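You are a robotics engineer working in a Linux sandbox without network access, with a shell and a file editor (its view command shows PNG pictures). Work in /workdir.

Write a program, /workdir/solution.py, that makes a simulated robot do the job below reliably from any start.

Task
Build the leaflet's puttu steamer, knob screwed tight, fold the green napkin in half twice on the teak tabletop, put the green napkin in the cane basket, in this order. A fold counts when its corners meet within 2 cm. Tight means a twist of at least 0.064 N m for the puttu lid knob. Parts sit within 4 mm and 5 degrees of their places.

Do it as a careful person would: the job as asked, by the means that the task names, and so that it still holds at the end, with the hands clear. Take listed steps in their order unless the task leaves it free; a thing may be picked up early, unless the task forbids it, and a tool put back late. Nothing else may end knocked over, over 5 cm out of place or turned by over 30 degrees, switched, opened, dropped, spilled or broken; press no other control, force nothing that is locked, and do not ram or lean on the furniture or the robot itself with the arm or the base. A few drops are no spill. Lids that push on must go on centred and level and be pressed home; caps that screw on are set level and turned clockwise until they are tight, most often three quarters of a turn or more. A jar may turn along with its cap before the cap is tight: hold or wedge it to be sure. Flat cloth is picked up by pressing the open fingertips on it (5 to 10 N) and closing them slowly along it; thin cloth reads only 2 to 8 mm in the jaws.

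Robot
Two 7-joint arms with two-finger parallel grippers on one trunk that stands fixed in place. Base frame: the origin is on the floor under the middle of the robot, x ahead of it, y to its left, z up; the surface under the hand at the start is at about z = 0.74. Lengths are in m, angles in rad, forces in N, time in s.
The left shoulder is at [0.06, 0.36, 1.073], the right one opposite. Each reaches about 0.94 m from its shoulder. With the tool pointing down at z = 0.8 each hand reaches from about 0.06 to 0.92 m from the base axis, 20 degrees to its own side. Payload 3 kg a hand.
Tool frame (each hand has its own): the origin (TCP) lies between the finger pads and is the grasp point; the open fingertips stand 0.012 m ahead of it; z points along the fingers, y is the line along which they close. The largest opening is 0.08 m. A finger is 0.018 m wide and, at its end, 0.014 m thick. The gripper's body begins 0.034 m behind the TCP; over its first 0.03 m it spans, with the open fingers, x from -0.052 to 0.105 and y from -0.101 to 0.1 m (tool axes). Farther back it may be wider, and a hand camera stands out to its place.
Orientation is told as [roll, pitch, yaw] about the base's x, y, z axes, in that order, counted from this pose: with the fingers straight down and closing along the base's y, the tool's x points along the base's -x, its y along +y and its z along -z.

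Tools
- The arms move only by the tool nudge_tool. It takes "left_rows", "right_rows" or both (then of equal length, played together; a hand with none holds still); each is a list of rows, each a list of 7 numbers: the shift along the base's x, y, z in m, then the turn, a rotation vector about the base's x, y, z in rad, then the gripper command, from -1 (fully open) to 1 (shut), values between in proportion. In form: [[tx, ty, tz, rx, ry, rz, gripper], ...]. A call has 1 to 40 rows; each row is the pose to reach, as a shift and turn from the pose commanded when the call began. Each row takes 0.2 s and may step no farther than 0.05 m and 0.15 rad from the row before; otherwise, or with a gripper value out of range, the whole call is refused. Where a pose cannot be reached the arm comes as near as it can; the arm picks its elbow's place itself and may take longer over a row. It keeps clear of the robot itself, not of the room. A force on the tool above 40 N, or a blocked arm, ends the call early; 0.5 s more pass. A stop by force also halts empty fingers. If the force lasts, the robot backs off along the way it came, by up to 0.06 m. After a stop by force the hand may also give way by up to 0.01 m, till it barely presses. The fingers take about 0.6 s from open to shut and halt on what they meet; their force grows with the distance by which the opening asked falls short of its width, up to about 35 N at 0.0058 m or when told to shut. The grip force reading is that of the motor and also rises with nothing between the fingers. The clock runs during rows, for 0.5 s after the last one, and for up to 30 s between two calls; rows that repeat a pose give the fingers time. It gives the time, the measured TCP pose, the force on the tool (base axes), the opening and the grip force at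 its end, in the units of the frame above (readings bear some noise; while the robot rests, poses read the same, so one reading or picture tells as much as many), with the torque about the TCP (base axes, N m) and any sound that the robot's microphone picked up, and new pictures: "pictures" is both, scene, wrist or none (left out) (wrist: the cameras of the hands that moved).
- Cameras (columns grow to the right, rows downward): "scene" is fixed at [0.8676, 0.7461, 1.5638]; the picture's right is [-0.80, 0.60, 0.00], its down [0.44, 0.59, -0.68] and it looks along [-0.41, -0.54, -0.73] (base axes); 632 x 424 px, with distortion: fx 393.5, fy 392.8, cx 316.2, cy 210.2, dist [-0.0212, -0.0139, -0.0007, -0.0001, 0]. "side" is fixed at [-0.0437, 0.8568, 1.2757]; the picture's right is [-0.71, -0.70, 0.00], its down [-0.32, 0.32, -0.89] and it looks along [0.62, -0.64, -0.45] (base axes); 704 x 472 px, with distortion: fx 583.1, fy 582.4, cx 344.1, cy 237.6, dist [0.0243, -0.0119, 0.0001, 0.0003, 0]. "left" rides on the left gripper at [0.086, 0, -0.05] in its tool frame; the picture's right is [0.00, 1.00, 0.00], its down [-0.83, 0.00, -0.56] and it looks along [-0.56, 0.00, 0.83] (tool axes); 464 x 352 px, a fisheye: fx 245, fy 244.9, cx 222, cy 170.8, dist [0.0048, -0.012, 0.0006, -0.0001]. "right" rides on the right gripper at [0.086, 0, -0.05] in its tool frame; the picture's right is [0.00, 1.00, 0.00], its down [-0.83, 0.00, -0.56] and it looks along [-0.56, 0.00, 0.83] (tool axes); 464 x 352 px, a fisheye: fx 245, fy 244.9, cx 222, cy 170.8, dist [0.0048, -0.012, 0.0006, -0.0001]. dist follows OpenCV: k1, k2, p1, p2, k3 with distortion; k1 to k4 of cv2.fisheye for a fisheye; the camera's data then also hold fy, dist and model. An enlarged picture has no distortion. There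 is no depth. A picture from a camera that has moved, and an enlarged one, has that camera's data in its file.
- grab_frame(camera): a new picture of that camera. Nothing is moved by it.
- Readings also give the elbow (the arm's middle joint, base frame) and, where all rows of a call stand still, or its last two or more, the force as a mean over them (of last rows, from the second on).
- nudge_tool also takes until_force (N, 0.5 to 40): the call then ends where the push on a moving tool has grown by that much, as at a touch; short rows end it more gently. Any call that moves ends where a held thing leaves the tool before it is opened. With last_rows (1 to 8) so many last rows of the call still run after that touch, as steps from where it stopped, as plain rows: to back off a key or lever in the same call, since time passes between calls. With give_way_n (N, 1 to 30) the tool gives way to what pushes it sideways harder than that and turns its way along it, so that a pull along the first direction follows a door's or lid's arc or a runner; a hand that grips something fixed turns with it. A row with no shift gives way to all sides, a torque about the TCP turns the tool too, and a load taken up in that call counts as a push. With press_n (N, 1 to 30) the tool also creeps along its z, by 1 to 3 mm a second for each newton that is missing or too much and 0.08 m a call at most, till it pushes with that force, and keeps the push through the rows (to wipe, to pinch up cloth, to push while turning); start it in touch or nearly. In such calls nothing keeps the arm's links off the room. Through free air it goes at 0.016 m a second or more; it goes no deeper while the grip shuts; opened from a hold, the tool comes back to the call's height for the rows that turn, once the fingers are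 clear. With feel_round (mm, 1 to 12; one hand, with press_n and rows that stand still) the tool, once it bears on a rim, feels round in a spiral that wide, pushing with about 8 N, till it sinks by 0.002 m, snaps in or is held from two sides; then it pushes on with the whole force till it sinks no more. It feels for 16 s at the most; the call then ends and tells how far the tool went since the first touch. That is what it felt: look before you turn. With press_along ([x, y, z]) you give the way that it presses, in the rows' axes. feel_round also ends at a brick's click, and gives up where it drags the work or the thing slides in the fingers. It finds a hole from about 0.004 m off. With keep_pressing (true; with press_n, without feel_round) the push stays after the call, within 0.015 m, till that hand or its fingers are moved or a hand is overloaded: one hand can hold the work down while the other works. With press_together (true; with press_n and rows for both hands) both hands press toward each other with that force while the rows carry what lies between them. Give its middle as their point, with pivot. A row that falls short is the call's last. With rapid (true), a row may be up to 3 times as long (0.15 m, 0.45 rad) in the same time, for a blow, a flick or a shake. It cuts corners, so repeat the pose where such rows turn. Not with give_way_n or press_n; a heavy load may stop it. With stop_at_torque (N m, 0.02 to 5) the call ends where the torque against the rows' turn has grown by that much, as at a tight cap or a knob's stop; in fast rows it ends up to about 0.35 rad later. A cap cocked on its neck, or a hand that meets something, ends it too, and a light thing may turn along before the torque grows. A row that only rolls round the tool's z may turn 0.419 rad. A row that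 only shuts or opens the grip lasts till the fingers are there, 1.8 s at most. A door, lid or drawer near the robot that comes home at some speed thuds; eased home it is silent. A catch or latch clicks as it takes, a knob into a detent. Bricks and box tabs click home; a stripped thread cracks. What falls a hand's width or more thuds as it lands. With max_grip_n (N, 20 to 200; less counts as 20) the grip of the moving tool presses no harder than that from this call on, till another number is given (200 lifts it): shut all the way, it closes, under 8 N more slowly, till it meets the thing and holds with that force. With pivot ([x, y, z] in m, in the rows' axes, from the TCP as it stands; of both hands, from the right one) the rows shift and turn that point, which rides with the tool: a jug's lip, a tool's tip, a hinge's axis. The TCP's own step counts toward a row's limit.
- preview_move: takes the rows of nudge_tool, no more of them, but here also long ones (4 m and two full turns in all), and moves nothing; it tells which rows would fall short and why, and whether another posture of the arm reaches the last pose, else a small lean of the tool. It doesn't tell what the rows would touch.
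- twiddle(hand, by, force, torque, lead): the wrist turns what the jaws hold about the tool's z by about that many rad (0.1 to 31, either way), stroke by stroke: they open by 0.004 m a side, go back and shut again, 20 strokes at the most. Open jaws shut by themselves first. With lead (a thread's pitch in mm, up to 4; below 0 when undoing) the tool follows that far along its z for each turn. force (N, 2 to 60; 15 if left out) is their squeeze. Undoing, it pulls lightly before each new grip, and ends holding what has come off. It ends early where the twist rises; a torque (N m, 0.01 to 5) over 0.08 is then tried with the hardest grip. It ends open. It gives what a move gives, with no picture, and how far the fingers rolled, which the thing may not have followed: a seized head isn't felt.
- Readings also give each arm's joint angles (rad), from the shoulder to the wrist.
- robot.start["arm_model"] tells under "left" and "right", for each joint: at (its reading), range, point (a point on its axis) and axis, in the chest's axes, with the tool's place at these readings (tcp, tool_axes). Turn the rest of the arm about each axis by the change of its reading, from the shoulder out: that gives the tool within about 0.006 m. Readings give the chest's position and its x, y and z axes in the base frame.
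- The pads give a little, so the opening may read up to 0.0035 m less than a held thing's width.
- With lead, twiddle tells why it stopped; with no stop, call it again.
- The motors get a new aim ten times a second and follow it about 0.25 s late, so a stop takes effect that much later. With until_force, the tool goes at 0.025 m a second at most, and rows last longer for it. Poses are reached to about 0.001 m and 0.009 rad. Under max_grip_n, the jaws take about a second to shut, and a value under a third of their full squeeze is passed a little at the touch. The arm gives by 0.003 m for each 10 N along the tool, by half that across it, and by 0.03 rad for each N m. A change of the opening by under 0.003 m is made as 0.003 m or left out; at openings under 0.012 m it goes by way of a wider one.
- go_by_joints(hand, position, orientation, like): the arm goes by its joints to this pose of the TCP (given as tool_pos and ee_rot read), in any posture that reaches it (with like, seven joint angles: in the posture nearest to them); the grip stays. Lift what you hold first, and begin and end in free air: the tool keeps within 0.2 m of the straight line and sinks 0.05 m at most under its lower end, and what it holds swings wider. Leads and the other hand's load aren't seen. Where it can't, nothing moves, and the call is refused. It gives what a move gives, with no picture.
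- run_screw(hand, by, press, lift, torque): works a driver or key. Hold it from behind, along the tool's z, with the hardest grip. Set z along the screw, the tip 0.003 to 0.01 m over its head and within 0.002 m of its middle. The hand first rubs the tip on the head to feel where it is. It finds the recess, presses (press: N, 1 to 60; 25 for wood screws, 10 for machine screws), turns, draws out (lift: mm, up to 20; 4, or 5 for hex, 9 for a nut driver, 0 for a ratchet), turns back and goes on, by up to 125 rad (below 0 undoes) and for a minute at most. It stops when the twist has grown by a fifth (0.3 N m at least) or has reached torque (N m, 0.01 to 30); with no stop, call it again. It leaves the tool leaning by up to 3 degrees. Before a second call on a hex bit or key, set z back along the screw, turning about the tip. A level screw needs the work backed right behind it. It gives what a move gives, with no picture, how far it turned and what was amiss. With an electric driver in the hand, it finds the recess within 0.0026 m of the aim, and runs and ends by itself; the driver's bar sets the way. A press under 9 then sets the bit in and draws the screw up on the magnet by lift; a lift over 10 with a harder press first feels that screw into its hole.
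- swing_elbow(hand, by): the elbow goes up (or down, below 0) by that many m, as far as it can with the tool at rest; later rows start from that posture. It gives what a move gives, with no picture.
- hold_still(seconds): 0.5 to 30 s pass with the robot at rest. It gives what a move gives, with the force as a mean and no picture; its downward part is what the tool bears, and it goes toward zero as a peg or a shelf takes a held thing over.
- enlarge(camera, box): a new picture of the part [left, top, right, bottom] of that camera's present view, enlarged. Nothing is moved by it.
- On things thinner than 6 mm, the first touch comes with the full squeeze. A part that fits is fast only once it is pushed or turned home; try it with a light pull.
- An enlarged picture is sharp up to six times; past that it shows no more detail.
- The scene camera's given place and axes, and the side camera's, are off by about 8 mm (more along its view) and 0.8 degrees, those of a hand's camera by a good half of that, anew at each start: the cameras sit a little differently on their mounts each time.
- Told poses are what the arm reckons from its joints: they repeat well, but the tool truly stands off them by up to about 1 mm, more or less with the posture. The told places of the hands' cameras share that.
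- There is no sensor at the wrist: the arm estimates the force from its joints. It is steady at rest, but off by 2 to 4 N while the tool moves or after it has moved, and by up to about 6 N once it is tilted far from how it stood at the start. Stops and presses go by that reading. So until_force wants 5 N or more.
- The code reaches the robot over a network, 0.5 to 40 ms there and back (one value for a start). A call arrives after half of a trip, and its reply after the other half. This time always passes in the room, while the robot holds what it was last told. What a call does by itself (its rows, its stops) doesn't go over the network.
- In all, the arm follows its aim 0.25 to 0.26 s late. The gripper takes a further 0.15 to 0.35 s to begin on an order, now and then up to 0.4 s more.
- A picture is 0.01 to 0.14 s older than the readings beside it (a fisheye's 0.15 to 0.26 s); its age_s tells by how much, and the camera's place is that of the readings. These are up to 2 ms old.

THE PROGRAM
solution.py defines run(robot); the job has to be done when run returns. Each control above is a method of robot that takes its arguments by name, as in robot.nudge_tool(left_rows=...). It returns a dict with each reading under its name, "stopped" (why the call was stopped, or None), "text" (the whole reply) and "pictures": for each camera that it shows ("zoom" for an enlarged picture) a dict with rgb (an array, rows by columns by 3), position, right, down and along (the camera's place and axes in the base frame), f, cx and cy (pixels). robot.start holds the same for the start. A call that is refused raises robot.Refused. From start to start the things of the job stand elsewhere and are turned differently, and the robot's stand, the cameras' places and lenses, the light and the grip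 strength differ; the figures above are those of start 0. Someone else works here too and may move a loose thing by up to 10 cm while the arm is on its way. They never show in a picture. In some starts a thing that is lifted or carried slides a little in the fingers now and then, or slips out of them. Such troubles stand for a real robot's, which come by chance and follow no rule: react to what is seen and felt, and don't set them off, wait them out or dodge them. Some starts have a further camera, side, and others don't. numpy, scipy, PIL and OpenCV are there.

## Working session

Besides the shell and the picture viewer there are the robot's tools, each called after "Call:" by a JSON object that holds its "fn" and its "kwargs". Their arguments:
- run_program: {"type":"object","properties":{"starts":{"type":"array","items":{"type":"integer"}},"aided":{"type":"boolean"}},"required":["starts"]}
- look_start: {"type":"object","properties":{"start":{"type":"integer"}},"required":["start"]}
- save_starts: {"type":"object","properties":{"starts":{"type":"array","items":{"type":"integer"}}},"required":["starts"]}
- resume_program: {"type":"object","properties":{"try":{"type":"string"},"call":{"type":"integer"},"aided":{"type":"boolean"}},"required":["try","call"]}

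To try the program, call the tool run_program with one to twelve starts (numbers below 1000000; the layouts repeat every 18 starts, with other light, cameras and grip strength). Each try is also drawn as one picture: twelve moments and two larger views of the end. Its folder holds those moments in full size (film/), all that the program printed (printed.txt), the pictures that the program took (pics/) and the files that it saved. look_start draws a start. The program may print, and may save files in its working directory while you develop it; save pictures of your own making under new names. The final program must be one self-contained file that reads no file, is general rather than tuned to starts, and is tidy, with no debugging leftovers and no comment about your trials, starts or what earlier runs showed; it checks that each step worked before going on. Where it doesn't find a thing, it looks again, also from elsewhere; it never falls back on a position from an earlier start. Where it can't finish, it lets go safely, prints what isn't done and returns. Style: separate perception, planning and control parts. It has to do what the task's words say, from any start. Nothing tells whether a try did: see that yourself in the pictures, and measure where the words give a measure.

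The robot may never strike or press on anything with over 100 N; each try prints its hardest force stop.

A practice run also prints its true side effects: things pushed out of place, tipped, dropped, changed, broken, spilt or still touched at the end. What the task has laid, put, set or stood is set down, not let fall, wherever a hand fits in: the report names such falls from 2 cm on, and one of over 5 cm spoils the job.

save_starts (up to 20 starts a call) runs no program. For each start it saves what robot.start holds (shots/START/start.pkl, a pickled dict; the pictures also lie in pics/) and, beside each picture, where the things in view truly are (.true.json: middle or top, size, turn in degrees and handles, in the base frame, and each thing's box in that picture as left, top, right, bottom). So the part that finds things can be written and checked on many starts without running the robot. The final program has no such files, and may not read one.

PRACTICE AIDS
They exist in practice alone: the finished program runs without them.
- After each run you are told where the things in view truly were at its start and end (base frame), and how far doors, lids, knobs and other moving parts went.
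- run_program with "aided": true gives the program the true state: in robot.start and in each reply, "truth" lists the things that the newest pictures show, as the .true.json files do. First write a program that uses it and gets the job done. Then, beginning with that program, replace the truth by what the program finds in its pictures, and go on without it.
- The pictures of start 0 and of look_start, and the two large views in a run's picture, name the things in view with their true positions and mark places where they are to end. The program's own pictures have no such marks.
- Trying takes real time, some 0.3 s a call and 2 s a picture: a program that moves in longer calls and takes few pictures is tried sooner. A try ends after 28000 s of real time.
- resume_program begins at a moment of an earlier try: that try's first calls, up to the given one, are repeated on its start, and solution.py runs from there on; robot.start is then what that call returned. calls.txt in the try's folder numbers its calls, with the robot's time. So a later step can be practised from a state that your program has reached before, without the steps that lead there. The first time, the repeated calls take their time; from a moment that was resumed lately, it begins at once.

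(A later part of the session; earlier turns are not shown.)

```bash
cd /workdir && cat src/66_cloth.py src/48_folding.py
```

```text
# ---------------------------------------------------------------------------
# Control: the napkin
# ---------------------------------------------------------------------------

PINCH_FORCE, STROKING_FORCE, TAUT_FORCE = 8, 4, 5
LEAST_CLOTH, MOST_CLOTH = 0.0008, 0.006
CLOSING_DIP = 0.015
MOST_MOVES = 30


class Folder:
    """Spreads the napkin, folds it and puts it in the basket.

    It is spread by hanging it from pinches and laying it down again. The first fold is made by hanging it from
    the ends of a midline, the second by carrying one end over onto the other. `folds` holds a frame for each
    fold made, whose x the fold faces.
    """

    def __init__(self, pilot):
        self.pilot, self.rig, self.room = pilot, pilot.rig, pilot.room
        self.folds, self.shunned = [], []
        self.last_held, self.lay_count, self.stroked_faults, self.ironed = None, 0, np.inf, False

    def see(self, points):
        self.view = self.pilot.look(points, 0.07, (0.52, 0.46, 0.58), (1.5, 1.35, 1.2))
        napkin = Napkin(Plan(self.view, points.min(axis=0) - 0.09, points.max(axis=0) + 0.09, TABLE + 0.002), self.room.front)
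        self.room.napkin = napkin.outline[::10]
        return napkin

    def look(self):
        """The napkin as it lies now, sought where it was last known to be and then over the whole table."""
        sightings = itertools.chain([self.room.napkin], map(rough_napkin, self.pilot.overviews()))
        for points in filter(len, sightings):
            with contextlib.suppress(StepFailed):
                for _ in range(2):
                    napkin = self.see(points)
                    if napkin.whole:
                        return napkin
                    points = self.room.napkin
        raise StepFailed("the napkin cannot be seen whole")

    def find_basket(self):
        room = self.room
        room.basket = find_basket(self.pilot.look(room.basket @ (BASKET.corners * (1.3, 1.3, 1)), 0.08, (0.52, 0.46, 0.58), (1.5, 1.35, 1.2, 1.05)))

    def approach(self, picks, opening):
        """Bring the open hands just over their pinches; two hands come in from their own sides."""
        rig, space = self.rig, self.pilot.space()
        if len(picks) == 1:
            self.pilot.park(other(*picks))
        for hand, pick in picks.items():
            aside = (vec(0, 0.06 if hand == "left" else -0.06, 0) + 0.05 * level(pick.R[:, 0])) * (len(picks) - 1)
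            options = [space.lifted(hand, pick.shifted(aside * share), height) for share in (1, 0.5, 0) for height in (0.9, 0.98, 0.85)]
            self.pilot.travel(hand, options[np.argmax(space.ease(hand, options, FULL_OPENING)[0].clip(None, 0.5))])
        rig.opening.update({hand: opening for hand in picks})
        rig.glide({hand: [pick.raised(0.06)] for hand, pick in picks.items()})

    def work_jaws(self, hands, openings, ahead, dip=0.0):
        """Take the fingers through the openings.

        The hands follow along ahead, so that the trailing fingers stay in place, and tip so as to dip the leading ones.
        """
        rig, steps = self.rig, {}
        for hand in hands:
            shares = (np.array(openings) - rig.opening[hand]) / (openings[-1] - rig.opening[hand])
            change = np.r_[ahead * (openings[-1] - rig.opening[hand]) / 2, dip * np.cross(UP, ahead)]
            steps[hand] = [(rig.pose(hand).nudged(share * change), opening) for share, opening in zip(shares, openings)]
        return rig.play(steps, go_on=True)

    def pinch(self, carry):
        """Press the fingertips on the cloth and close them."""
        rig, hang, picks = self.rig, carry.hang, carry.picks
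        rig.glide({hand: [pick.raised(0.003)] for hand, pick in picks.items()}, within=0.0014, lever=0.16, speed=0.12)
        unloaded, opening = rig.loads(picks), hang.opening
        for attempt in range(5):
            rig.bear_down(unloaded, PINCH_FORCE, 0.003 * (attempt == 0))
            openings = np.linspace(opening, 0.014, int(max(opening - 0.014, 0) / (0.005 if hang.pinned else 0.009)) + 1)[1:]
            jammed = self.work_jaws(picks, [*openings, 0.0, 0.0], hang.edge.R[:, 0] * hang.pinned, CLOSING_DIP * (attempt == 0))["stopped"]
            opening = min(map(rig.width, picks))
            if not jammed or opening < 0.012:
                break
            rig.opening.update({hand: rig.width(hand) for hand in picks})
        for _ in range(3):
            if max(map(rig.width, picks)) > MOST_CLOTH:
                rig.jaws(picks, 0.0, 0.0)
        if not self.holding(picks):
            raise StepFailed("a pinch came up empty")

    def holding(self, hands):
        return all(self.rig.width(hand) > LEAST_CLOTH for hand in hands)

    def draw_taut(self, carry):
        """Part the hands till the held edge pulls; gives the span at which it is straight but not strained."""
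        rig = self.rig
        tops = {hand: path[:1] for hand, path in carry.descent(carry.widest_span()).items()}
        pulled = rig.follow(tops, speed=0.02, until_force=TAUT_FORCE)["stopped"]
        return max(carry.hang.span, norm(rig.pose("left").p - rig.pose("right").p) - 0.015 * bool(pulled))

    def smooth_out(self, carry, ahead):
        """Open the fingers on the cloth: the trailing ones stay in place while the leading ones stroke it out ahead."""
        rig, space, hands = self.rig, self.pilot.space(), list(carry.sides)
        openings = (carry.hang.opening - 0.008,) * carry.hang.pinned + (0.044, 0.034)
        widest = next((opening for opening in openings if has_way_ahead(space, list(map(rig.pose, hands)), ahead, opening)), PARTING)
        if not carry.hang.pinned:
            rig.bear_down(rig.loads(hands), STROKING_FORCE, 0.003)
        self.work_jaws(hands, [*np.arange(0.012, widest - 0.003, 0.008), widest, widest], ahead)

    def brush_out(self, hands, ahead):
        """Let go of an edge that is curled back over the cloth, and brush it out flat as far as there is room."""
        rig, space = self.rig, self.pilot.space()
        poses = [rig.pose(hand) for hand in hands]
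        opening, way = next((choice for choice in ((BRUSH_OPENING, BRUSH), (PARTING, BRUSH), (PARTING, BRUSH / 2))
                             if has_way_ahead(space, poses, ahead, *choice)), (PARTING, 0.0))
        slope = poses[0].R[:, 1] * np.sign(poses[0].R[:, 1] @ ahead)
        self.work_jaws(hands, [*np.arange(0.014, opening - 0.003, 0.008), opening, opening], slope)
        rig.follow({hand: [rig.pose(hand).shifted(ahead * way)] for hand in hands}, speed=0.04)

    def lift_off(self, hands):
        """Part the fingers, if they are still shut, and take them away."""
        rig = self.rig
        if min(rig.opening[hand] for hand in hands) < PARTING:
            rig.jaws(hands, 0.014, PARTING, PARTING)
        rig.follow({hand: [rig.pose(hand).raised(0.05)] for hand in hands}, speed=0.1)
        rig.opening.update({hand: FULL_OPENING for hand in hands})
        rig.follow({hand: [rig.pose(hand).shifted(0.04 * level(rig.pose(hand).R[:, 0]) + UP * 0.08)] for hand in hands})

    def miss(self, paths, stop):
        return max(norm(path[stop].p - self.rig.pose(hand).p) for hand, path in paths.items())

    def lower(self, carry, descent):
        """Follow the descent; where the hands cannot, they go back down the way that they came."""
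        self.rig.follow(descent, speed=0.12, rest=1, go_on=True)
        if self.miss(descent, -1) > 0.02:
            trail = {hand: [carry.picks[hand].raised(0.015), *hoist, *descent[hand]] for hand, hoist in carry.hoist.items()}
            nearest = min(range(len(next(iter(trail.values())))), key=lambda stop: self.miss(trail, stop))
            self.rig.follow({hand: path[max(0, nearest - 1)::-1] for hand, path in trail.items()}, speed=0.12, go_on=True)
            raise StepFailed("the hands could not follow their way")
        if not self.holding(descent):
            raise StepFailed("the napkin slipped out of the fingers")

    def peel(self, carry):
        """Raise a pinned edge a little; it is put down again unless the table is bare where it lay."""
        rig, hands = self.rig, list(carry.sides)
        rig.follow(carry.peel, speed=0.08, rest=1, go_on=True)
        covered = [green_share(self.pilot.glance(hand), spots) for hand, spots in carry.vacated.items() if len(spots) > 50]
        if not self.holding(hands) or max(covered, default=0) > 0.1:
            rig.follow(carry.hands([carry.held.raised(0.02), carry.held.raised(0.004)], carry.hang.span), speed=0.08, go_on=True)
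            self.smooth_out(carry, carry.held.R[:, 0])
            raise StepFailed("a layer stayed on the table")

    def carry_out(self, carry):
        """Take the napkin up and lay it down as planned; if that fails, it is set down and let go."""
        hang, hands, hoist = carry.hang, list(carry.sides), carry.hoist
        turning_over, ahead = isinstance(carry, Turnover), carry.lay.end.R[:, 0]
        self.approach(carry.picks, hang.opening)
        self.ironed = False
        try:
            self.pinch(carry)
            if turning_over:
                self.peel(carry)
            self.rig.follow(hoist, speed=0.1 if hang.pinned else 0.16, rest=0 if turning_over else 4, go_on=True)
            if not turning_over:
                self.room.napkin = carry.lay.end @ hang.footprint
            is_up = self.holding(hands) and self.miss(hoist, -1) < 0.01
            self.lower(carry, carry.descent(self.draw_taut(carry) if hang.slack and is_up else hang.span))
            if turning_over or hang.flipped:
                self.brush_out(hands, -ahead if turning_over else ahead)
            else:
                self.smooth_out(carry, ahead)
        finally:
            self.lift_off(hands)

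    def stroke(self, hand, path):
        """Pass the shut fingers just over the cloth."""
        rig, (first, last) = self.rig, path
        self.approach({hand: first}, 0.0)
        rig.glide({hand: [first.raised(0.02)]}, within=0.001)
        rig.follow({hand: [first, last, last.raised(0.03)]}, speed=0.06)
        rig.opening[hand] = FULL_OPENING
        rig.follow({hand: [last.raised(0.1)]})

    def open_flaps(self, lines):
        hand = LOOKER
        for line in lines:
            if stroke := plan_stroke(self.pilot.space(), line, STROKE_HEIGHT, hand):
                hand = stroke[0]
                self.stroke(*stroke)

    def iron(self, napkin):
        self.ironed = True
        if stroke := plan_ironing(self.pilot.space(), napkin, self.folds):
            self.stroke(*stroke)

    def relay(self, carry):
        """Lay the napkin out anew; the next hang has to be another one than this."""
        if carry is None:
            self.shunned = []
            raise StepFailed("the hands have no room to take the napkin")
        self.shunned.append(carry.hang)
        self.lay_count, self.stroked_faults = self.lay_count + 1, np.inf
        self.carry_out(carry)
        self.shunned, self.last_held = [replace(carry.hang, edge=carry.lay.end)], carry.lay.end

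    def improve(self, napkin):
        """One move on a napkin that is not folded: spread it, open its corners or, once it is flat, fold it."""
        space, carry = self.pilot.space(), None
        if napkin.is_folded(0):
            sheet = Sheet(napkin)
            lines, faults = stroke_lines(sheet), (sheet.gaps[:, 1:] - 0.008).clip(0).sum()
            if lines and faults < 0.6 * self.stroked_faults and sheet.gaps.max() > FLAT_ENOUGH:
                self.stroked_faults = faults
                self.open_flaps(lines)
                return
            carry = plan_first_fold(space, sheet, FLAT_ENOUGH + 0.001 * np.clip(self.lay_count - 3, 0, 2), self.last_held)
            if carry:
                self.carry_out(carry)
                self.folds, self.shunned = [carry.lay.end], []
                return
            carry = plan_smoothing(space, sheet, self.shunned)
        self.relay(carry or plan_spreading(space, napkin, self.shunned))

    def fold_again(self, napkin):
        carry = plan_second_fold(self.pilot.space(), napkin, self.folds[0], self.shunned)
        if carry is None:
            self.folds = []
            raise StepFailed("the hands have no room for the second fold")
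        self.shunned.append(carry.hang)
        self.carry_out(carry)
        self.folds, self.shunned = [*self.folds, carry.fold], []

    def stow(self, napkin):
        carry = plan_stowing(self.pilot.space(), spine_hang(napkin, self.folds[0]))
        if carry is None:
            self.folds = []
            raise StepFailed("the hands have no room to put the napkin in the basket")
        self.carry_out(carry)
        self.folds = [carry.lay.end @ carry.hang.edge.inverse() @ fold for fold in self.folds]

    def advance(self):
        """Look at the napkin and make the next move; tells whether it lies folded in the basket."""
        napkin = self.look()
        while self.folds and not napkin.is_folded(len(self.folds)):
            print(f"Fold {len(self.folds)} is not neat and has to be made again.")
            self.folds.pop()
        if len(self.folds) == 2 and not self.ironed:
            self.iron(napkin)
            return False
        if len(self.folds) == 2:
            self.find_basket()
            if self.room.in_basket(napkin.outline).all():
                return True
        (self.improve, self.fold_again, self.stow)[len(self.folds)](napkin)
        return False

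    def fold_and_stow(self):
        for _ in range(MOST_MOVES):
            try:
                if self.advance():
                    return
            except StepFailed as trouble:
                print(f"Handling the napkin: {trouble}.")
        raise StepFailed("the napkin did not come to lie folded in the basket")


# ---------------------------------------------------------------------------
# Planning: folding the napkin and stowing it
# ---------------------------------------------------------------------------

CREASE_INSET, CREASE_OPENING, FOLD_DRAG = 0.018, 0.065, 0.04
LOOP, LOOP_OPENING, LOOP_DIP = 0.042, 0.052, 0.04
IRON_HEIGHT = 0.005
OVERSHOOT = vec(0.007, 0.004)
LOOSE_INSET, JOINED_INSET = 0.026, 0.012
LEANS = ((0.0, 0.15), (0.15, 0.0), (0.0, 0.3), (0.15, 0.15), (0.2, 0.3))


def edge_hang(loose, joined, middle, leans):
    """The hang from loops of all layers at an edge of the folded napkin.

    The edge runs from loose corners to an end of the first fold; the leans are those of the left and the right hand.
    """
    across, span = unit(level(joined - loose)), norm(joined - loose) - LOOSE_INSET - JOINED_INSET
    outward = np.cross(across, UP) * np.sign(np.cross(across, UP) @ (loose - middle))
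    edge = frame(at_height(loose + across * (LOOSE_INSET + span / 2), TABLE), heading(outward))
    return Hang(along(edge, LOOP_OPENING / 2 - LOOP), span, HALF - 0.025, HALF, opening=LOOP_OPENING, dip=LOOP_DIP,
                splays=leans if outward[0] > 0 else leans[::-1], pinned=True)


@dataclass(frozen=True, eq=False)
class Turnover(Carry):
    """A fold made by carrying the held edge over onto the opposite one; the lay's end is where the pinches come down.

    First the napkin is drawn back by the lay's run, which brings a far edge within reach.
    """

    @property
    def start(self):
        return along(self.held, self.lay.run)

    @property
    def peel(self):
        """The paths that raise the pinched edge and leave the rest of the cloth where it is."""
        return self.hands([along(self.held, -0.004, 0.018), along(self.held, -0.022, 0.045)], self.hang.span)

    @property
    def vacated(self):
        """For each hand, points of the table that are bare once it has peeled a pinned edge off it."""
        x, y = (grid.ravel() for grid in np.meshgrid(np.linspace(0.004, 0.03, 14), np.linspace(-0.02, 0.02, 20)))
        spots = {hand: self.held @ np.c_[x, side * self.hang.span / 2 + y, 0 * x] for hand, side in self.sides.items()}
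        return {hand: points[self.space.room.is_open_table(points, 0.005)] for hand, points in spots.items()}

    @property
    def hoist(self):
        return self.hands([along(self.start, -0.012, 0.03)] * bool(self.lay.run) + [along(self.start, -0.022, 0.045)], self.hang.span)

    def descent(self, span):
        """An arch so low that the lying half is not pulled."""
        way = norm(self.lay.end.p - self.start.p)
        arch = [(0.045, 0.07), (0.09, 0.105), (way / 2, 0.125), (way - 0.075, 0.1), (way - 0.03, 0.06), (way - 0.005, 0.025), (way, 0.005)]
        edges = [self.start.blend(self.lay.end, gone / way).raised(height) for gone, height in arch]
        rising, falling = self.hands(edges[:2], span), self.hands(edges[2:], span, self.hang.rake)
        return {hand: rising[hand] + falling[hand] for hand in self.sides}

    @property
    def drawn_back(self):
        return replace(self.hang, edge=along(self.start, -0.012, 0.03), opening=0.0)

    @property
    def landing(self):
        return replace(self.hang, edge=self.lay.end.raised(0.005), opening=0.0, dip=self.hang.dip + self.hang.rake)

    @property
    def brush_end(self):
        """The hang of the hands once they have opened and brushed the loops out."""
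        return replace(self.landing, edge=along(self.lay.end, -BRUSH - BRUSH_OPENING / 2), opening=BRUSH_OPENING)

    @property
    def fold(self):
        return self.start.blend(self.lay.end, 0.5)


def turnover(space, taken, target, leans, rake, drag):
    """The turnover from one edge (loose end, joined end) of the strip to the other."""
    middle = (taken.mean(axis=0) + target.mean(axis=0)) / 2
    hang, under = (edge_hang(*edge, middle, leans) for edge in (taken, target))
    to_loose = np.sign(under.edge.R[:, 1] @ (target[0] - target[1]))
    end = under.edge @ frame(vec(OVERSHOOT[0] - LOOP_OPENING / 2, to_loose * (OVERSHOOT[1] + (under.span - hang.span) / 2), 0), np.pi)
    left = 1 if hang.edge.R[0, 0] > 0 else -1
    return Turnover(space, replace(hang, rake=rake), {"left": left, "right": -left}, Lay(along(end, drag), drag))


def turnover_merits(space, options):
    """For each turnover, how well it can be made: easy for the arms, with upright tools and no dragging."""
    room, eases = space.room, np.full(len(options), -1.0)
    lying = np.array([option.fold @ option.hang.footprint for option in options])
    free = ~(room.on_board(lying, 0.005) | room.in_basket(lying, 0.005) | ~room.is_open_table(lying)).any(axis=1)
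    for left in (1, -1):
        chosen = np.flatnonzero(free & [left * option.hang.edge.R[0, 0] > 0.8 for option in options])
        eases[chosen] = 1.0
        for stage, rate in (("hang", pick_eases), ("landing", hold_eases), ("brush_end", brush_eases), ("drawn_back", hold_eases)):
            if len(chosen):
                eases[chosen] = np.minimum(eases[chosen], rate(space, [getattr(options[i], stage) for i in chosen], {"left": left, "right": -left}))
                chosen = chosen[eases[chosen] > 0]
    costs = np.array([2 * sum(option.hang.splays) + option.hang.rake + 7 * option.lay.run for option in options])
    return np.where(eases > 0, 3 * eases.clip(None, 0.7) - costs, -np.inf)


def plan_first_fold(space, sheet, tolerance, last_held):
    """The fold hung from a midline, laid on the teak where the second fold can be made.

    The hem that lands underneath has to be flat, or it would be tucked in; it should not be the one last held.
    """
    def sequel(least, _, lays):
        best = np.full(len(lays), -np.inf)
        edges = np.array([[(0.024 - HALF, way * HALF, 0), (0.02, way * HALF, 0)] for way in (1, -1)])
        for drag, (taken, target), leans, rake in itertools.product((0.0, 0.04, 0.08, 0.12), (edges, edges[::-1]), LEANS[:3], (0.0, RAKE)):
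            if best.max() < 1.6 - 6 * drag or not drag:
                options = [turnover(space, lay.end @ taken, lay.end @ target, leans, rake, drag) for lay in lays]
                best = np.maximum(best, turnover_merits(space, options))
        return np.where(best > least, best, -np.inf)

    def lays(hang):
        return [lay for lay in table_lays(space.room, hang, FOLD_DRAG, True) if abs(lay.end.R[1, 0]) > 0.85]

    ranked = []
    for k, (start, end) in enumerate(HEMS[:, [0, -1]]):
        under, over = sheet.gaps[k].max(), sheet.gaps[k - 2].max()
        if under < tolerance and over < tolerance + 0.004 and sheet.gaps.max() < tolerance + 0.012:
            hang = hang_between(*sheet.place(np.outer((0.5, -0.5), end - start)), HALF + FINGERTIP - CREASE_OPENING / 2, NAPKIN_SIDE,
                                opening=CREASE_OPENING, dip=0.0)
            likeness = hang.edge.R[:, 0] @ last_held.R[:, 0] if last_held else 0.0
            ranked.append((under + 0.5 * over + 0.008 * abs(likeness) + 0.003 * likeness, replace(hang, span=hang.span - 2 * CREASE_INSET)))
    hangs = [hang for _, hang in sorted(ranked, key=lambda entry: entry[0])]
    return first_feasible(space, hangs, lays, functools.partial(sequel, 0.3)) or first_feasible(space, hangs, lays, functools.partial(sequel, -2))


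def plan_second_fold(space, napkin, fold, shunned):
    """The turnover of a napkin whose first fold faces the x of that frame; it brings the loose corners exactly together."""
    ends = napkin.corners_round(fold)[[[3, 0], [2, 1]]]
    options = [turnover(space, *edges, *way) for edges in (ends, ends[::-1]) for way in itertools.product(LEANS, (0.0, RAKE), np.arange(0, 0.17, 0.02))]
    ranked = []
    for option, merit in zip(options, turnover_merits(space, options)):
        tried = sum(option.hang.apart(hang) < 0.06 for hang in shunned)
        if np.isfinite(merit):
            ranked.append((merit - 0.7 * tried + 0.2 * option.hang.edge.R[0, 0], option))
    for _, option in sorted(ranked, key=lambda entry: -entry[0]):
        hoist, descent = option.hoist, option.descent(option.hang.span)
        if space.path_ease({hand: hoist[hand] + descent[hand] for hand in HANDS}, 0.0) > 0:
            return option
    return None


def plan_ironing(space, napkin, folds):
    """The stroke that flattens the loose corners of the napkin, which is folded twice."""
    loose = min(napkin.corners_round(folds[1])[2:], key=lambda corner: corner @ folds[0].R[:, 0])
    outward = unit(level(loose - napkin.middle))
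    strokes = (plan_stroke(space, loose + np.outer((-0.08, beyond), outward), IRON_HEIGHT) for beyond in (0.015, 0.0, -0.012))
    return next(filter(None, strokes), None)


def spine_hang(napkin, first_fold):
    """The hang from a loop of all layers at the middle of the first fold, which leaves the loose corners untouched."""
    first, second = napkin.corners_round(first_fold)[:2]
    edge = frame(at_height((first + second) / 2, TABLE), heading(second - first) - np.pi / 2)
    return Hang(along(edge, LOOP_OPENING / 2 - LOOP), 0.0, HALF - 0.035, HALF, opening=LOOP_OPENING, dip=LOOP_DIP, pinned=True)


class Stowing(Lay):
    """A lay that comes down outside the basket and draws the cloth in over the rim, so that its layers trail flat."""

    def edges(self, length):
        stops = [(-self.run, length + 0.04), (0.07 - self.run, length - 0.03), (-0.15, 0.08), (-0.04, 0.07), (0, 0.04), (0, TOUCH_HEIGHT + 0.004)]
        return [along(self.end, x, z - TOUCH_HEIGHT) for x, z in stops]


def plan_stowing(space, hang):
    """The carry that lays the folded napkin squarely in the basket."""
    room, lays = space.room, []
    for quarter, skew, side in itertools.product(range(4), (-0.08, 0, 0.08), (-0.008, 0, 0.008)):
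        end = room.basket @ frame(np.zeros(3), quarter * np.pi / 2 + skew) @ frame(vec(0.06, side, 0), 0)
        off_table = not room.is_open_table(end @ vec(-0.25, 0, 0))
        lays.append(Stowing(end, 0.29, -2 * abs(skew) - 20 * abs(side) - 0.5 * off_table))
    return plan_carry(space, hang, lambda: lays)
```

```bash
cd /workdir && cat tmp/dry.py | head -70; cat dev/off.py dev/sub.py; ls runs/045_start138 | head -40; tail -25 runs/045_start138/log.txt | cut -c1-200
```

```text
import os; os.makedirs('/workdir/tmp/dry',exist_ok=True); os.chdir('/workdir/tmp/dry')
exec(open('/workdir/solution.py').read()); exec(open('/workdir/dev/fake.py').read())
src=open('/workdir/dev/lib.py').read(); exec(src[src.index('def vload'):])
src=open('/workdir/dev/t_lays.py').read(); exec(src[src.index('def room_of'):src.index('src=open')])
files=iter(['046_start145/n0%d'%i for i in (1,2,3,4,5,6)])
P=Pilot(Fake(9)); P.rig.ncall=0
def see(F,points):
    F.view=v=vload('/workdir/runs/%s.vw'%next(files)); TRUTH.update(v.truth); vars(P.room).update(vars(room_of(TRUTH))); N=nap(v,P.room); P.room.napkin=N.outline[::10]
    P.look(P.room.napkin,.07,(.52,.46),(1.5,1.35,1.2)); return N
Folder.see=see; P.room.napkin=np.ones((3,3)); find_basket=lambda v:P.room.basket
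F=Folder(P); _c=cloth_share; cloth_share=lambda *a:_c(*a)*0
for i in range(6):
    try: print(F.advance())
    except StepFailed as e: print(e)
exec(open('/workdir/dev/lib.py').read())
mm=lambda x:np.round(1000*np.asarray(x)).astype(int).tolist()
def tpose(T,S):
    t=T[NAMES[S]]; R=turn(UP*np.radians(t['yaw'])); return Pose(np.array(t['centre'])-R@[.0245 if S is CUP else 0,0,S.height/2],R)
_rigs={}
def world(f,parts=False):
    """space (steamer built), napkin, view from a kept view"""
    v=vload(f); T=v.truth; s=int(f.split('start')[1].split('/')[0])%18
    rig=_rigs.setdefault(s,None) or Rig(FakeRobot(s)); _rigs[s]=rig
    R=Room(); t=T['teak tabletopT']['top']; R.front=t[0]-.39; R.ends=(t[1]-.7775,t[1]+.7775)
    fp=lambda n,off: frame(at_height(T[n]['centre'],TABLE),np.radians(T[n]['yaw']+off))
    R.board=fp('yellow prep board',90); R.basket=fp('cane basket',90); R.leaflet=fp('puttu steamer leaflet',90)@frame(vec(-.0965,0,0),0)
    pot=tpose(T,POT); R.parts={S:tpose(T,S) for S in PARTS} if parts else {POT:pot,NOZZLE:pot.raised(.091),CUP:pot.raised(.117),LID:pot.raised(.173),KNOB:pot.raised(.203)}
    c=np.array(T['green napkin']['own_corners']); m=np.array(T['green napkin']['centre'])
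    N=Napkin(Plan(v,m-.33,m+.33,TABLE+.002),R.front)
    return Space(rig.arms,R),N,v
D=lambda q:round(np.degrees(heading(q.R[:,0])))
def show(C,S):
    if C is None: return 'NONE'
    H=C.hang; return '%s%s%s span %.3f sl %.2f %d>%d %s'%('hem' if H.is_hem else 'one' if not H.span else 'two','P'*C.lay.plough,'F'*H.flipped,H.span,H.slack,D(H.edge),D(C.lay.end),mm(C.lay.end.p[:2]-[S.room.front,0]))
def sub(p,*pairs):
    p='/workdir/'+p; s=open(p).read()
    for a,b in zip(pairs[::2],pairs[1::2]):
        assert s.count(a)==1,(p,a,s.count(a)); s=s.replace(a,b)
    open(p,'w').write(s)
calls.txt
film
film.png
log.txt
n01.png
n01.vw
n02.png
n02.vw
n03.png
n03.vw
n04.png
n04.vw
n05.png
n05.vw
n06.png
n06.vw
n07.png
n07.vw
n08.png
n08.vw
n09.png
n09.vw
n10.png
n10.vw
n11.png
n11.vw
n12.png
n12.vw
n13.png
n13.vw
n14.png
n14.vw
pics
printed.txt
solution.py
trace.txt
LOOK n12 share 0.43 folds 0 0 d [103, 170, 179, 245, 265, 412] rect [0.412 0.188]  #686 t 1277.0 real 2676
 PLAN thru span 0.303 pick 102 end [0.0989 0.3069] ang 172 sweep 70 run 0.43 {'left': -1, 'right': 1}
  pinch [0.0016, 0.0024] z [0.8, 0.8] #693
  #695 t=1312.7 nudge_tool stopped in row 10 (left hand): the force on the tool changed by as much as was asked; the commanded pose now lies on the row's line, as far along as the tool got
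  taut 0.303 -> 0.348
LOOK n13 share 0.65 folds 0 0 d [145, 211, 226, 302, 307, 404] rect [0.35  0.348]  #703 t 1329.4 real 2809
 PLAN plough span 0.000 pick 119 end [0.4978 0.0393] ang 15 sweep -104 run 0.57 {'left': 1}
  #707 t=1342.6 nudge_tool stopped in row 4 (left hand): the force on the tool passed its limit at 40 N (the readings are from after the stop); the commanded pose is now the measured one
  #708 t=1344.7 nudge_tool stopped in row 4 (left hand): the force on the tool passed its limit at 40 N (the readings are from after the stop); the commanded pose is now the measured one
  pinch [0.0018] z [0.6] #709
LOOK n14 share 0.50 folds 0 0 d [64, 155, 216, 229, 285, 438] rect [0.424 0.216]  #717 t 1368.8 real 2890
 PLAN one span 0.000 pick -91 end [ 0.4469 -0.12  ] ang -30 sweep 61 run 0.52 {'right': -1}
  pinch [0.0084] z [1.3] #726
Traceback (most recent call last):
  File "solution.py", line 2508, in run
    try: f(P)
         ~^^^
  File "solution.py", line 2622, in run
    F=Folder(P); F.fold_and_stow(); log('STOWED',dists()[1])
                 ~~~~~~~~~~~~~~~^^
  File "solution.py", line 2470, in fold_and_stow
    raise StepFailed("the napkin did not come to lie folded in the basket")
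<run_path>.StepFailed: the napkin did not come to lie folded in the basket

end t 1409.9 real 2988
```

```bash
cd /workdir && cat src/46_lays.py src/47_spreading.py
```

```text
# ---------------------------------------------------------------------------
# Planning: hanging the napkin up and laying it down
# ---------------------------------------------------------------------------

PINCH_OPENING, PARTING = 0.05, 0.024
TOUCH_HEIGHT = 0.0135
BRUSH, BRUSH_OPENING, RAKE = 0.04, 0.04, 0.25
NARROWEST_SPAN, WIDEST_SPAN = 0.122, 0.42
JAMMING_REACH = 0.45


@dataclass(frozen=True, eq=False)
class Hang:
    """A way to hang the napkin from both ends of a line, or from one point where the span is 0.

    The edge is the level pose of the line's middle, with x toward the side that is to lead when the cloth is laid.
    Length, width and offset (along y) are those of the hanging cloth, which is taut somewhere between the span and
    the span plus the slack. The tools tip by the dip, so that a finger on the bare table bears as well as one on
    the cloth, tip further by the rake as they come down, and lean apart by their splays. Pinned, the trailing finger holds the layers in place while the
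    leading one closes. Flipped, the cloth comes down on its other face.
    """
    edge: Pose
    span: float
    length: float
    width: float
    slack: float = 0.0
    offset: float = 0.0
    opening: float = PINCH_OPENING
    dip: float = 0.015
    rake: float = 0.0
    splays: tuple = None
    pinned: bool = False
    flipped: bool = False

    def reversed(self):
        """The same hang with the other face leading."""
        return replace(self, edge=self.edge @ frame(np.zeros(3), np.pi), offset=-self.offset, dip=-self.dip, rake=-RAKE, flipped=True)

    @property
    def points(self):
        return self.edge @ np.outer((0.5, -0.5), (0, self.span, 0))

    @property
    def is_hem(self):
        return self.span > 0.2 and self.slack < 0.05

    def apart(self, other):
        return min(norm(self.points - other.points[::way]).max() for way in (1, -1))

    @property
    def footprint(self):
        x, y = np.meshgrid(np.linspace(-self.length, 0.02, 9), np.linspace(-0.5, 0.5, 9))
        return np.c_[x.ravel(), y.ravel() * self.width + self.offset, np.zeros(x.size)]


def along(edge, ahead, height=0.0):
    return edge @ frame(vec(ahead, 0, height), 0)


def hang_between(first, second, length, width, **details):
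    """The hang whose leading side lies to the right of the way from the second point to the first."""
    edge = frame(at_height((first + second) / 2, TABLE), heading(first - second) - np.pi / 2)
    return Hang(edge, norm(level(first - second)), length, width, **details)


def fingertips(tool, opening):
    return tool @ np.array(list(itertools.product((-0.009, 0.012), (-opening / 2 - 0.016, opening / 2 + 0.016), (FINGERTIP,))))


def pinching(room, hang, side):
    """The tool pose, camera outward, at one end (side 1 or -1) of the hang's line."""
    splay = hang.splays[side < 0] if hang.splays else np.interp(hang.span, (0.0, NARROWEST_SPAN, 0.15, 0.21), (0.0, 0.2, 0.2, 0.0))
    axes = turn(vec(0, hang.dip, 0)) @ pointing_down(-side * np.pi / 2, (0, -side * splay))
    tool = hang.edge @ Pose(vec(FINGERTIP * hang.dip, side * hang.span / 2, TOUCH_HEIGHT + 0.0075 * splay + 0.011 * abs(hang.dip)), axes)
    return tool.raised(room.floor(fingertips(tool, hang.opening)).max() - TABLE)


@dataclass(frozen=True, eq=False)
class Lay:
    """The frame where the held edge ends, and how far behind it the cloth hangs at first.

    A ploughing lay lets the lower hem hang down beyond the table's front edge and draws it over that edge,
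    which opens corners that are turned under.
    """
    end: Pose
    run: float
    merit: float = 0.0
    plough: bool = False

    def edges(self, length):
        """The frames that the held edge passes as the cloth is drawn out and down."""
        if self.plough:
            stops = [(-self.run, length + 0.04), (-self.run, length - 0.05), (0.15 - self.run, length - 0.08), (-0.13, 0.14)]
        else:
            stops = [(0.035 - self.run, length + 0.03), (0.14 - self.run, length - 0.04)]
        return [along(self.end, x, z - TOUCH_HEIGHT) for x, z in [*stops, (0, 0.035), (0, TOUCH_HEIGHT + 0.004)]]


@dataclass(frozen=True, eq=False)
class Carry:
    """A hang with its hands {hand: side}, its lay, and the turn from the one to the other."""
    space: Space
    hang: Hang
    sides: dict
    lay: Lay = None
    sweep: float = 0.0

    def hands(self, edges, span, rake=0.0):
        """The paths of the hands that hold the edge in these frames."""
        hangs = [replace(self.hang, edge=edge, span=span, dip=self.hang.dip + np.interp(edge.p[2] - TABLE, (0.03, 0.13), (rake, 0))) for edge in edges]
        return {hand: [self.space.relaxed(hand, pinching(self.space.room, hang, side)) for hang in hangs] for hand, side in self.sides.items()}

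    @property
    def picks(self):
        return {hand: pinching(self.space.room, self.hang, side) for hand, side in self.sides.items()}

    @property
    def held(self):
        """The frame of the edge once the fingers have closed."""
        return along(self.hang.edge, -self.hang.pinned * self.hang.opening / 2)

    @property
    def hoist(self):
        """The paths from the pinches to where the cloth hangs ready to be laid."""
        hang, top = self.hang, self.lay.edges(self.hang.length)[0].p
        edge = along(self.held, -0.02 * hang.pinned)
        clear = at_height(edge.p, top[2] - 0.02)
        count = int(max(abs(self.sweep) / 0.3, norm(top - clear) / 0.15)) + 1
        edges = [edge.raised(0.03 + 0.015 * hang.pinned), Pose((edge.p + 2 * clear) / 3, edge.R)]
        edges += [frame(clear + share * (top - clear), heading(edge.R[:, 0]) + share * self.sweep) for share in np.linspace(0, 1, count + 1)]
        return self.hands(edges, hang.span)

    def descent(self, span):
        return self.hands(self.lay.edges(self.hang.length), span, self.hang.rake)

    def widest_span(self):
        """The span up to which the hands can be parted and still lay the cloth."""
        spans = self.hang.span + self.hang.slack * np.linspace(1, 0, 5)
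        return next((span for span in spans if self.space.path_ease(self.descent(span), 0.03) > 0), self.hang.span)


def has_way_ahead(space, poses, ahead, opening, beyond=0.0):
    """Whether the hands can open ahead, the trailing fingers staying in place, and go on beyond that without meeting anything."""
    ends = [pose.shifted(ahead * (opening / 2 + beyond)) for pose in poses]
    floors = [space.room.floor(fingertips(end, opening + 0.008)).max() - space.room.floor(fingertips(pose, 0.0)).max() for pose, end in zip(poses, ends)]
    return max(floors) <= 0 and space.hand_room(ends, opening).min() > 0.005


def table_lays(room, hang, drag, on_teak):
    """The lays after which the cloth lies free on the table."""
    lane = (room.basket.p[1] + room.board.p[1]) / 2
    x, y, angles = (grid.ravel() for grid in np.meshgrid(room.front + np.arange(0.1, 0.36, 0.015), lane + np.arange(-0.15, 0.35, 0.02),
                                                         np.arange(48) * np.pi / 24))
    turns = turn(np.outer(angles, UP))
    ends = np.c_[x, y, np.full(len(x), TABLE)] + turns[:, :, 0] * hang.length / 2
    rim = hang.footprint[np.pad(np.zeros((7, 7), bool), 1, constant_values=True).ravel()]
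    covered = ends[:, None] + rim @ turns.transpose(0, 2, 1)
    free = room.is_open_table(covered, 0.008).all(axis=1) & ~room.in_basket(covered, 0.008).any(axis=1)
    for pose in room.parts.values():
        free &= norm((covered - pose.p)[..., :2]).min(axis=1) > 0.09
    if on_teak:
        free &= ~room.on_board(covered, 0.012).any(axis=1)
    ends, turns, covered = ends[free], turns[free], covered[free]
    swept = covered - turns[:, None, :, 0] * (drag + 0.03)
    merits = -3 * room.on_board(covered, 0.02).mean(axis=1) - 3 * room.in_basket(swept, 0.01).mean(axis=1)
    merits -= 0.3 * room.in_basket(covered, 0.03).any(axis=1) + 0.3 * ~room.is_open_table(covered, 0.025).all(axis=1)
    merits -= 3 * (~room.is_open_table(swept) & (swept[..., 0] > room.front)).mean(axis=1)
    return [Lay(Pose(end, R), hang.length + drag + 0.07, merit) for end, R, merit in zip(ends, turns, merits)]


def ploughing(room, hang, lays, gain):
    """Those of the lays that lead away from the table's front edge, begun beyond that edge."""
    ploughs = []
    for lay in lays:
        ahead = lay.end.R[0, 0]
        run = ((lay.end @ hang.footprint[8::9])[:, 0].max() - 0.02 * ahead - room.front + 0.025) / max(ahead, 0.01)
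        if ahead > 0.95 and run < hang.length + 0.16:
            ploughs.append(replace(lay, run=run, merit=lay.merit + gain, plough=True))
    return ploughs


def thinned(lays, count):
    """So many of the lays, spread over all headings, the better ones first."""
    groups = {}
    for lay in sorted(lays, key=lambda lay: -lay.merit - 0.3 * np.sin(9973 * lay.end.p.sum())):
        groups.setdefault((round(heading(lay.end.R[:, 0]), 2), lay.plough), []).append(lay)
    return [lay for row in itertools.zip_longest(*groups.values()) for lay in row if lay][:count]


def hold_eases(space, hangs, sides):
    """For each hang, how easily the hands {hand: side} can be at the ends of its line."""
    eases, joints = [], {}
    for hand, side in sides.items():
        poses = [pinching(space.room, hang, side) for hang in hangs]
        ease, joints[hand] = (space.ease if len(sides) == 2 else space.lone_ease)(hand, poses, hangs[0].opening)
        eases.append(ease)
    if len(sides) == 2:
        eases += [space.mutual_ease(joints), np.array([10 * (sides["left"] * hang.edge.R[1, 1] + 0.3) for hang in hangs])]
    return np.min(eases, axis=0)


def pick_eases(space, hangs, sides):
    """As hold_eases, but the fingertips of each hand have to bear on one surface.

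    Close to its shoulder, a finger that slides outward under pressure tends to jam.
    """
    tips = np.array([[fingertips(pinching(space.room, hang, side), hang.opening) for side in sides.values()] for hang in hangs])
    even = (np.ptp(space.room.floor(tips), axis=2) == 0) & space.room.is_open_table(tips.mean(axis=2), 0.012)
    outward = (tips.mean(axis=2) - [space.arms[hand].shoulder for hand in sides]) * (1, 1, 0)
    slides = np.array([-hang.edge.R[:, 0] * hang.pinned for hang in hangs])
    jams = (norm(outward) < JAMMING_REACH) & ((unit(outward) * slides[:, None]).sum(axis=2) > 0.2)
    return np.where(even.all(axis=1), np.minimum(hold_eases(space, hangs, sides), np.where(jams.any(axis=1), 0.02, 1)), -1)


def brush_eases(space, hangs, sides):
    """As hold_eases, but the fingertips have to be clear of the board and the basket, and the arms may fall a little short."""
    tips = np.array([[fingertips(pinching(space.room, hang, side), hang.opening) for side in sides.values()] for hang in hangs])
    return np.where(space.room.floor(tips).max(axis=(1, 2)) == TABLE, hold_eases(space, hangs, sides) + 0.5, -1)


def hand_choices(hang):
    if hang.span:
        return [{"left": side, "right": -side} for side in (1, -1)]
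    return [{hand: side} for hand in HANDS for side in (1, -1)]


def best_pick_eases(space, hangs):
    return np.max([pick_eases(space, hangs, sides) for sides in hand_choices(hangs[0])], axis=0)


def plan_carry(space, hang, lays, sequel=None):
    """The best way to carry the hang to one of the lays, or None; sequel rates lays by what is to follow them."""
    choices = [(sides, ease) for sides in hand_choices(hang) if (ease := pick_eases(space, [hang], sides)[0]) > 0]
    lays = thinned(lays(), 260) if choices else []
    if not lays:
        return None
    merits = np.array([lay.merit for lay in lays]) + (sequel(lays) if sequel else 0)
    tops, ends = [lay.edges(hang.length)[0] for lay in lays], [along(lay.end, 0.015, 0.004) for lay in lays]
    laid_span, ranked = hang.span + hang.slack / 2, []
    for sides, pick_ease in choices:
        carry, eases = Carry(space, hang, sides), []
        for edges in (ends, tops):
            rated = {hand: space.ease(hand, path, 0.03) for hand, path in carry.hands(edges, laid_span, hang.rake).items()}
            joints = {hand: rows for hand, (_, rows) in rated.items()}
            eases += [ease for ease, _ in rated.values()] + ([space.mutual_ease(joints)] if hang.span else [])
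        ease = np.min(eases, axis=0)
        hand, pick = next(iter(carry.picks.items()))
        arm = space.arms[hand]
        rough = arm.yaw(joints[hand]) - arm.yaw(arm.solve([pick])[0])
        for i in np.flatnonzero((ease > 0) & np.isfinite(merits)):
            sweep = rough[i] + wrap(heading(ends[i].R[:, 0]) - heading(hang.edge.R[:, 0]) - rough[i])
            ranked.append((merits[i] + 0.7 * ease[i] + pick_ease - 0.1 * abs(sweep), replace(carry, lay=lays[i], sweep=sweep)))
    for _, carry in sorted(ranked, key=lambda entry: -entry[0])[:25]:
        hoist, descent = carry.hoist, carry.descent(hang.span)
        if space.path_ease({hand: hoist[hand] + descent[hand] for hand in carry.sides}, 0.0) > 0:
            return carry
    return None


def first_feasible(space, hangs, lays, sequel=None):
    for hang in hangs:
        carry = plan_carry(space, hang, functools.partial(lays, hang), sequel and functools.partial(sequel, hang))
        if carry:
            return carry
    return None


# ---------------------------------------------------------------------------
# Planning: spreading the napkin
# ---------------------------------------------------------------------------

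HEM_INSET, OVERHANG = 0.013, 0.05
HEM_HANG_LENGTH = NAPKIN_SIDE - 0.025
FLAT_ENOUGH, WIDEST_FLAP, STROKE_HEIGHT = 0.011, 0.06, 0.0035


def outline_hangs(napkin):
    """Hangs from pairs of points near the outline, the most promising first.

    The best pair lies on one hem, far apart and clear of the corners, which keep a crease where they are pinched.
    """
    step = 8
    hem = napkin.hem
    near_hem = ndimage.uniform_filter1d(ndimage.maximum_filter1d(hem * 1.0, 11, mode="wrap"), 21, mode="wrap")[::step]
    points = (napkin.outline + HEM_INSET * np.cross(UP, napkin.tangents))[::step]
    corners = np.array([tip.p for tip in napkin.tips if tip.may_be_corner] + [UP])
    to_corner = norm(points[:, None] - corners).min(axis=1)
    worth = 0.4 * near_hem - 30 * (OVERHANG - 0.008 - to_corner).clip(0)
    cloth = napkin.plan.grid[napkin.mask][::97]
    found = []
    for i, j in itertools.permutations(range(len(points)), 2):
        span, steps = norm(points[j] - points[i]), (j - i) * step % len(hem)
        if not NARROWEST_SPAN < span < WIDEST_SPAN - 0.05:
            continue
        behind = np.mean(np.cross(points[j] - points[i], cloth - points[i])[:, 2] > 0)
        straight = steps * OUTLINE_STEP < 1.15 * span
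        along_hem = straight * np.take(hem, i * step + np.arange(steps), mode="wrap").mean()
        if behind > 0.3:
            width = min(span + 0.18, NAPKIN_SIDE) if along_hem > 0.5 else NAPKIN_SIDE
            overhangs = np.minimum(to_corner[[j, i]], 0.12)
            slack = 0.04 if along_hem > 0.5 else WIDEST_SPAN - span
            found.append((worth[i] + worth[j] + along_hem * np.interp(span, (0.11, 0.2), (0, 1)) + 3 * min(span, 0.26) + 0.6 * behind,
                          hang_between(points[j], points[i], HEM_HANG_LENGTH, width, slack=slack, offset=(overhangs[0] - overhangs[1]) / 2)))
    return [hang for _, hang in sorted(found, key=lambda entry: -entry[0])]


def tip_hangs(napkin):
    """Hangs from one point that sticks out, the farthest first."""
    tips = sorted(napkin.tips, key=lambda tip: -norm(tip.p - napkin.middle))
    return [Hang(frame(at_height(tip.p + 0.03 * tip.inward, TABLE), heading(-tip.inward) + angle), 0.0, 0.42, 0.22)
            for angle in (0, np.pi / 2) for tip in tips]


def hem_hangs(sheet):
    """Hangs from the hems of a spread napkin whose faults lie underneath, the most promising first.

    A flipped lay brings the faults to the top, where they can be stroked out; any other can only open those that trail.
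    """
    faults = sheet.gaps > FLAT_ENOUGH
    found = []
    for k, (start, end) in enumerate(HEMS[:, [0, -1]]):
        outward, onward = unit(start + end), unit(end - start)
        for overhangs in itertools.product(OVERHANG + vec(0, 0.02, 0.04), repeat=2):
            ends = np.array([end - overhangs[0] * onward, start + overhangs[1] * onward])
            on_flaps = (sheet.shortfall(ends + np.outer((0.012, -0.012), onward)) - 0.008).clip(0, 0.012).sum()
            ends -= np.outer(HEM_INSET + sheet.shortfall(ends), outward)
            hang = hang_between(*sheet.place(ends), HEM_HANG_LENGTH, NAPKIN_SIDE, offset=(overhangs[0] - overhangs[1]) / 2)
            worth = -60 * on_flaps - 10 * sum(overhangs) - 0.3 * abs(hang.edge.R[1, 0])
            found += [(worth + faults[k - 2].sum() / max(faults.sum(), 1), hang), (worth + (0.9 if faults.any() else -0.3), hang.reversed())]
    return [hang for _, hang in sorted(found, key=lambda entry: -entry[0])]


def takeable(space, hangs, shunned, count):
    """So many of the hangs, unlike each other and the shunned ones, as the hands can pinch."""
    chosen = []
    for start in range(0, min(len(hangs), 900), 150):
        batch = hangs[start:start + 150]
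        for hang, ease in zip(batch, best_pick_eases(space, batch)):
            is_new = all(hang.apart(known) > 0.035 or hang.flipped != known.flipped for known in chosen)
            if ease > 0.15 and is_new and all(hang.apart(known) > 0.06 for known in shunned):
                chosen.append(hang)
                if len(chosen) == count:
                    return chosen
    return chosen


def plan_relaying(space, hangs, plough_only=False):
    """The first of the hangs that can be laid out, with its trailing hem and a midline where they can be taken next."""
    room = space.room

    def lays(hang):
        plain = table_lays(room, hang, 0.03, False)
        return plain * (not plough_only) + ploughing(room, hang, plain, 1.0 if hang.is_hem else 0.3)

    def sequel(hang, options):
        def ease(ahead, aside, angle, **details):
            lines = [replace(hang, edge=lay.end @ frame(vec(ahead, aside, 0), angle), **details) for lay in options]
            return best_pick_eases(space, lines).clip(0, 0.4) / 0.4

        merits = 2 * ease(0.025 - hang.length, hang.offset, np.pi, span=0.24)
        if hang.flipped:
            merits += sum(0.5 * ease(way, 0, 0, dip=hang.rake, opening=PARTING) for way in (0.035, 0.055))
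        if hang.is_hem:
            across, lengthwise = (ease(-hang.length / 2, hang.offset, angle, span=NAPKIN_SIDE - 0.045) for angle in (0, np.pi / 2))
            merits += 2 * np.maximum(across, lengthwise) + lengthwise
        return merits

    return first_feasible(space, hangs, lays, sequel)


def plan_spreading(space, napkin, shunned):
    hangs = takeable(space, outline_hangs(napkin), shunned, 8) + takeable(space, tip_hangs(napkin), shunned, 6)
    return plan_relaying(space, [way for hang in hangs for way in (hang, hang.reversed())[::-1 if hang.is_hem else 1]])


def plan_smoothing(space, sheet, shunned):
    hangs = takeable(space, hem_hangs(sheet), shunned, 10)
    return plan_relaying(space, hangs, plough_only=True) or plan_relaying(space, hangs)


def stroke_lines(sheet):
    """The lines (from, to) along which a finger can push open what is turned over at the napkin's rim."""
    lines = []
    for point in HEMS[:, :-1].reshape(-1, 2):
        outward = unit(np.trunc(point / (HALF - 0.001)))
        is_corner, lack = bool(outward.all()), sheet.lack(point)
        gap = norm(lack) * (lack @ outward > 0)
        if FLAT_ENOUGH + (-0.002 if is_corner else 0.002) < gap < WIDEST_FLAP:
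            way = unit(lack * (gap > 0) + 0.008 * outward)
            lines.append(sheet.place(point - 0.005 * outward + np.outer((-0.03 - 2 * max(gap, 0.008), 0.016), way)))
    return lines


def plan_stroke(space, line, hover, last_hand=None):
    """The hand and the two ends of its path for a stroke just over the cloth, or None."""
    ahead, ranked = unit(line[1] - line[0]), []
    height = space.room.floor(np.linspace(*line, 5)[:, None] + ring(0.018, 0, 8)).max() + hover
    for hand, yaw, rake in itertools.product(HANDS, np.arange(8) * np.pi / 4, (0.0, RAKE)):
        tool = Pose(np.zeros(3), turn(rake * np.cross(ahead, UP)) @ pointing_down(heading(ahead) + yaw))
        tips = tool @ np.array(list(itertools.product((-0.009, 0.009), (-0.014, 0.014), (FINGERTIP,))))
        poses = [tool.shifted(at_height(point, height - tips[:, 2].min())) for point in np.linspace(*line, 3)]
        ease = space.path_ease({hand: poses}, 0.0)
        if ease > 0.1:
            ranked.append((min(ease, 0.6) + 0.25 * (hand == last_hand) - 0.1 * abs(np.sin(2 * yaw)) - 0.2 * rake - 0.03 * tool.R[0, 0], hand, poses[::2]))
    return max(ranked, key=lambda entry: entry[0])[1:] if ranked else None
```

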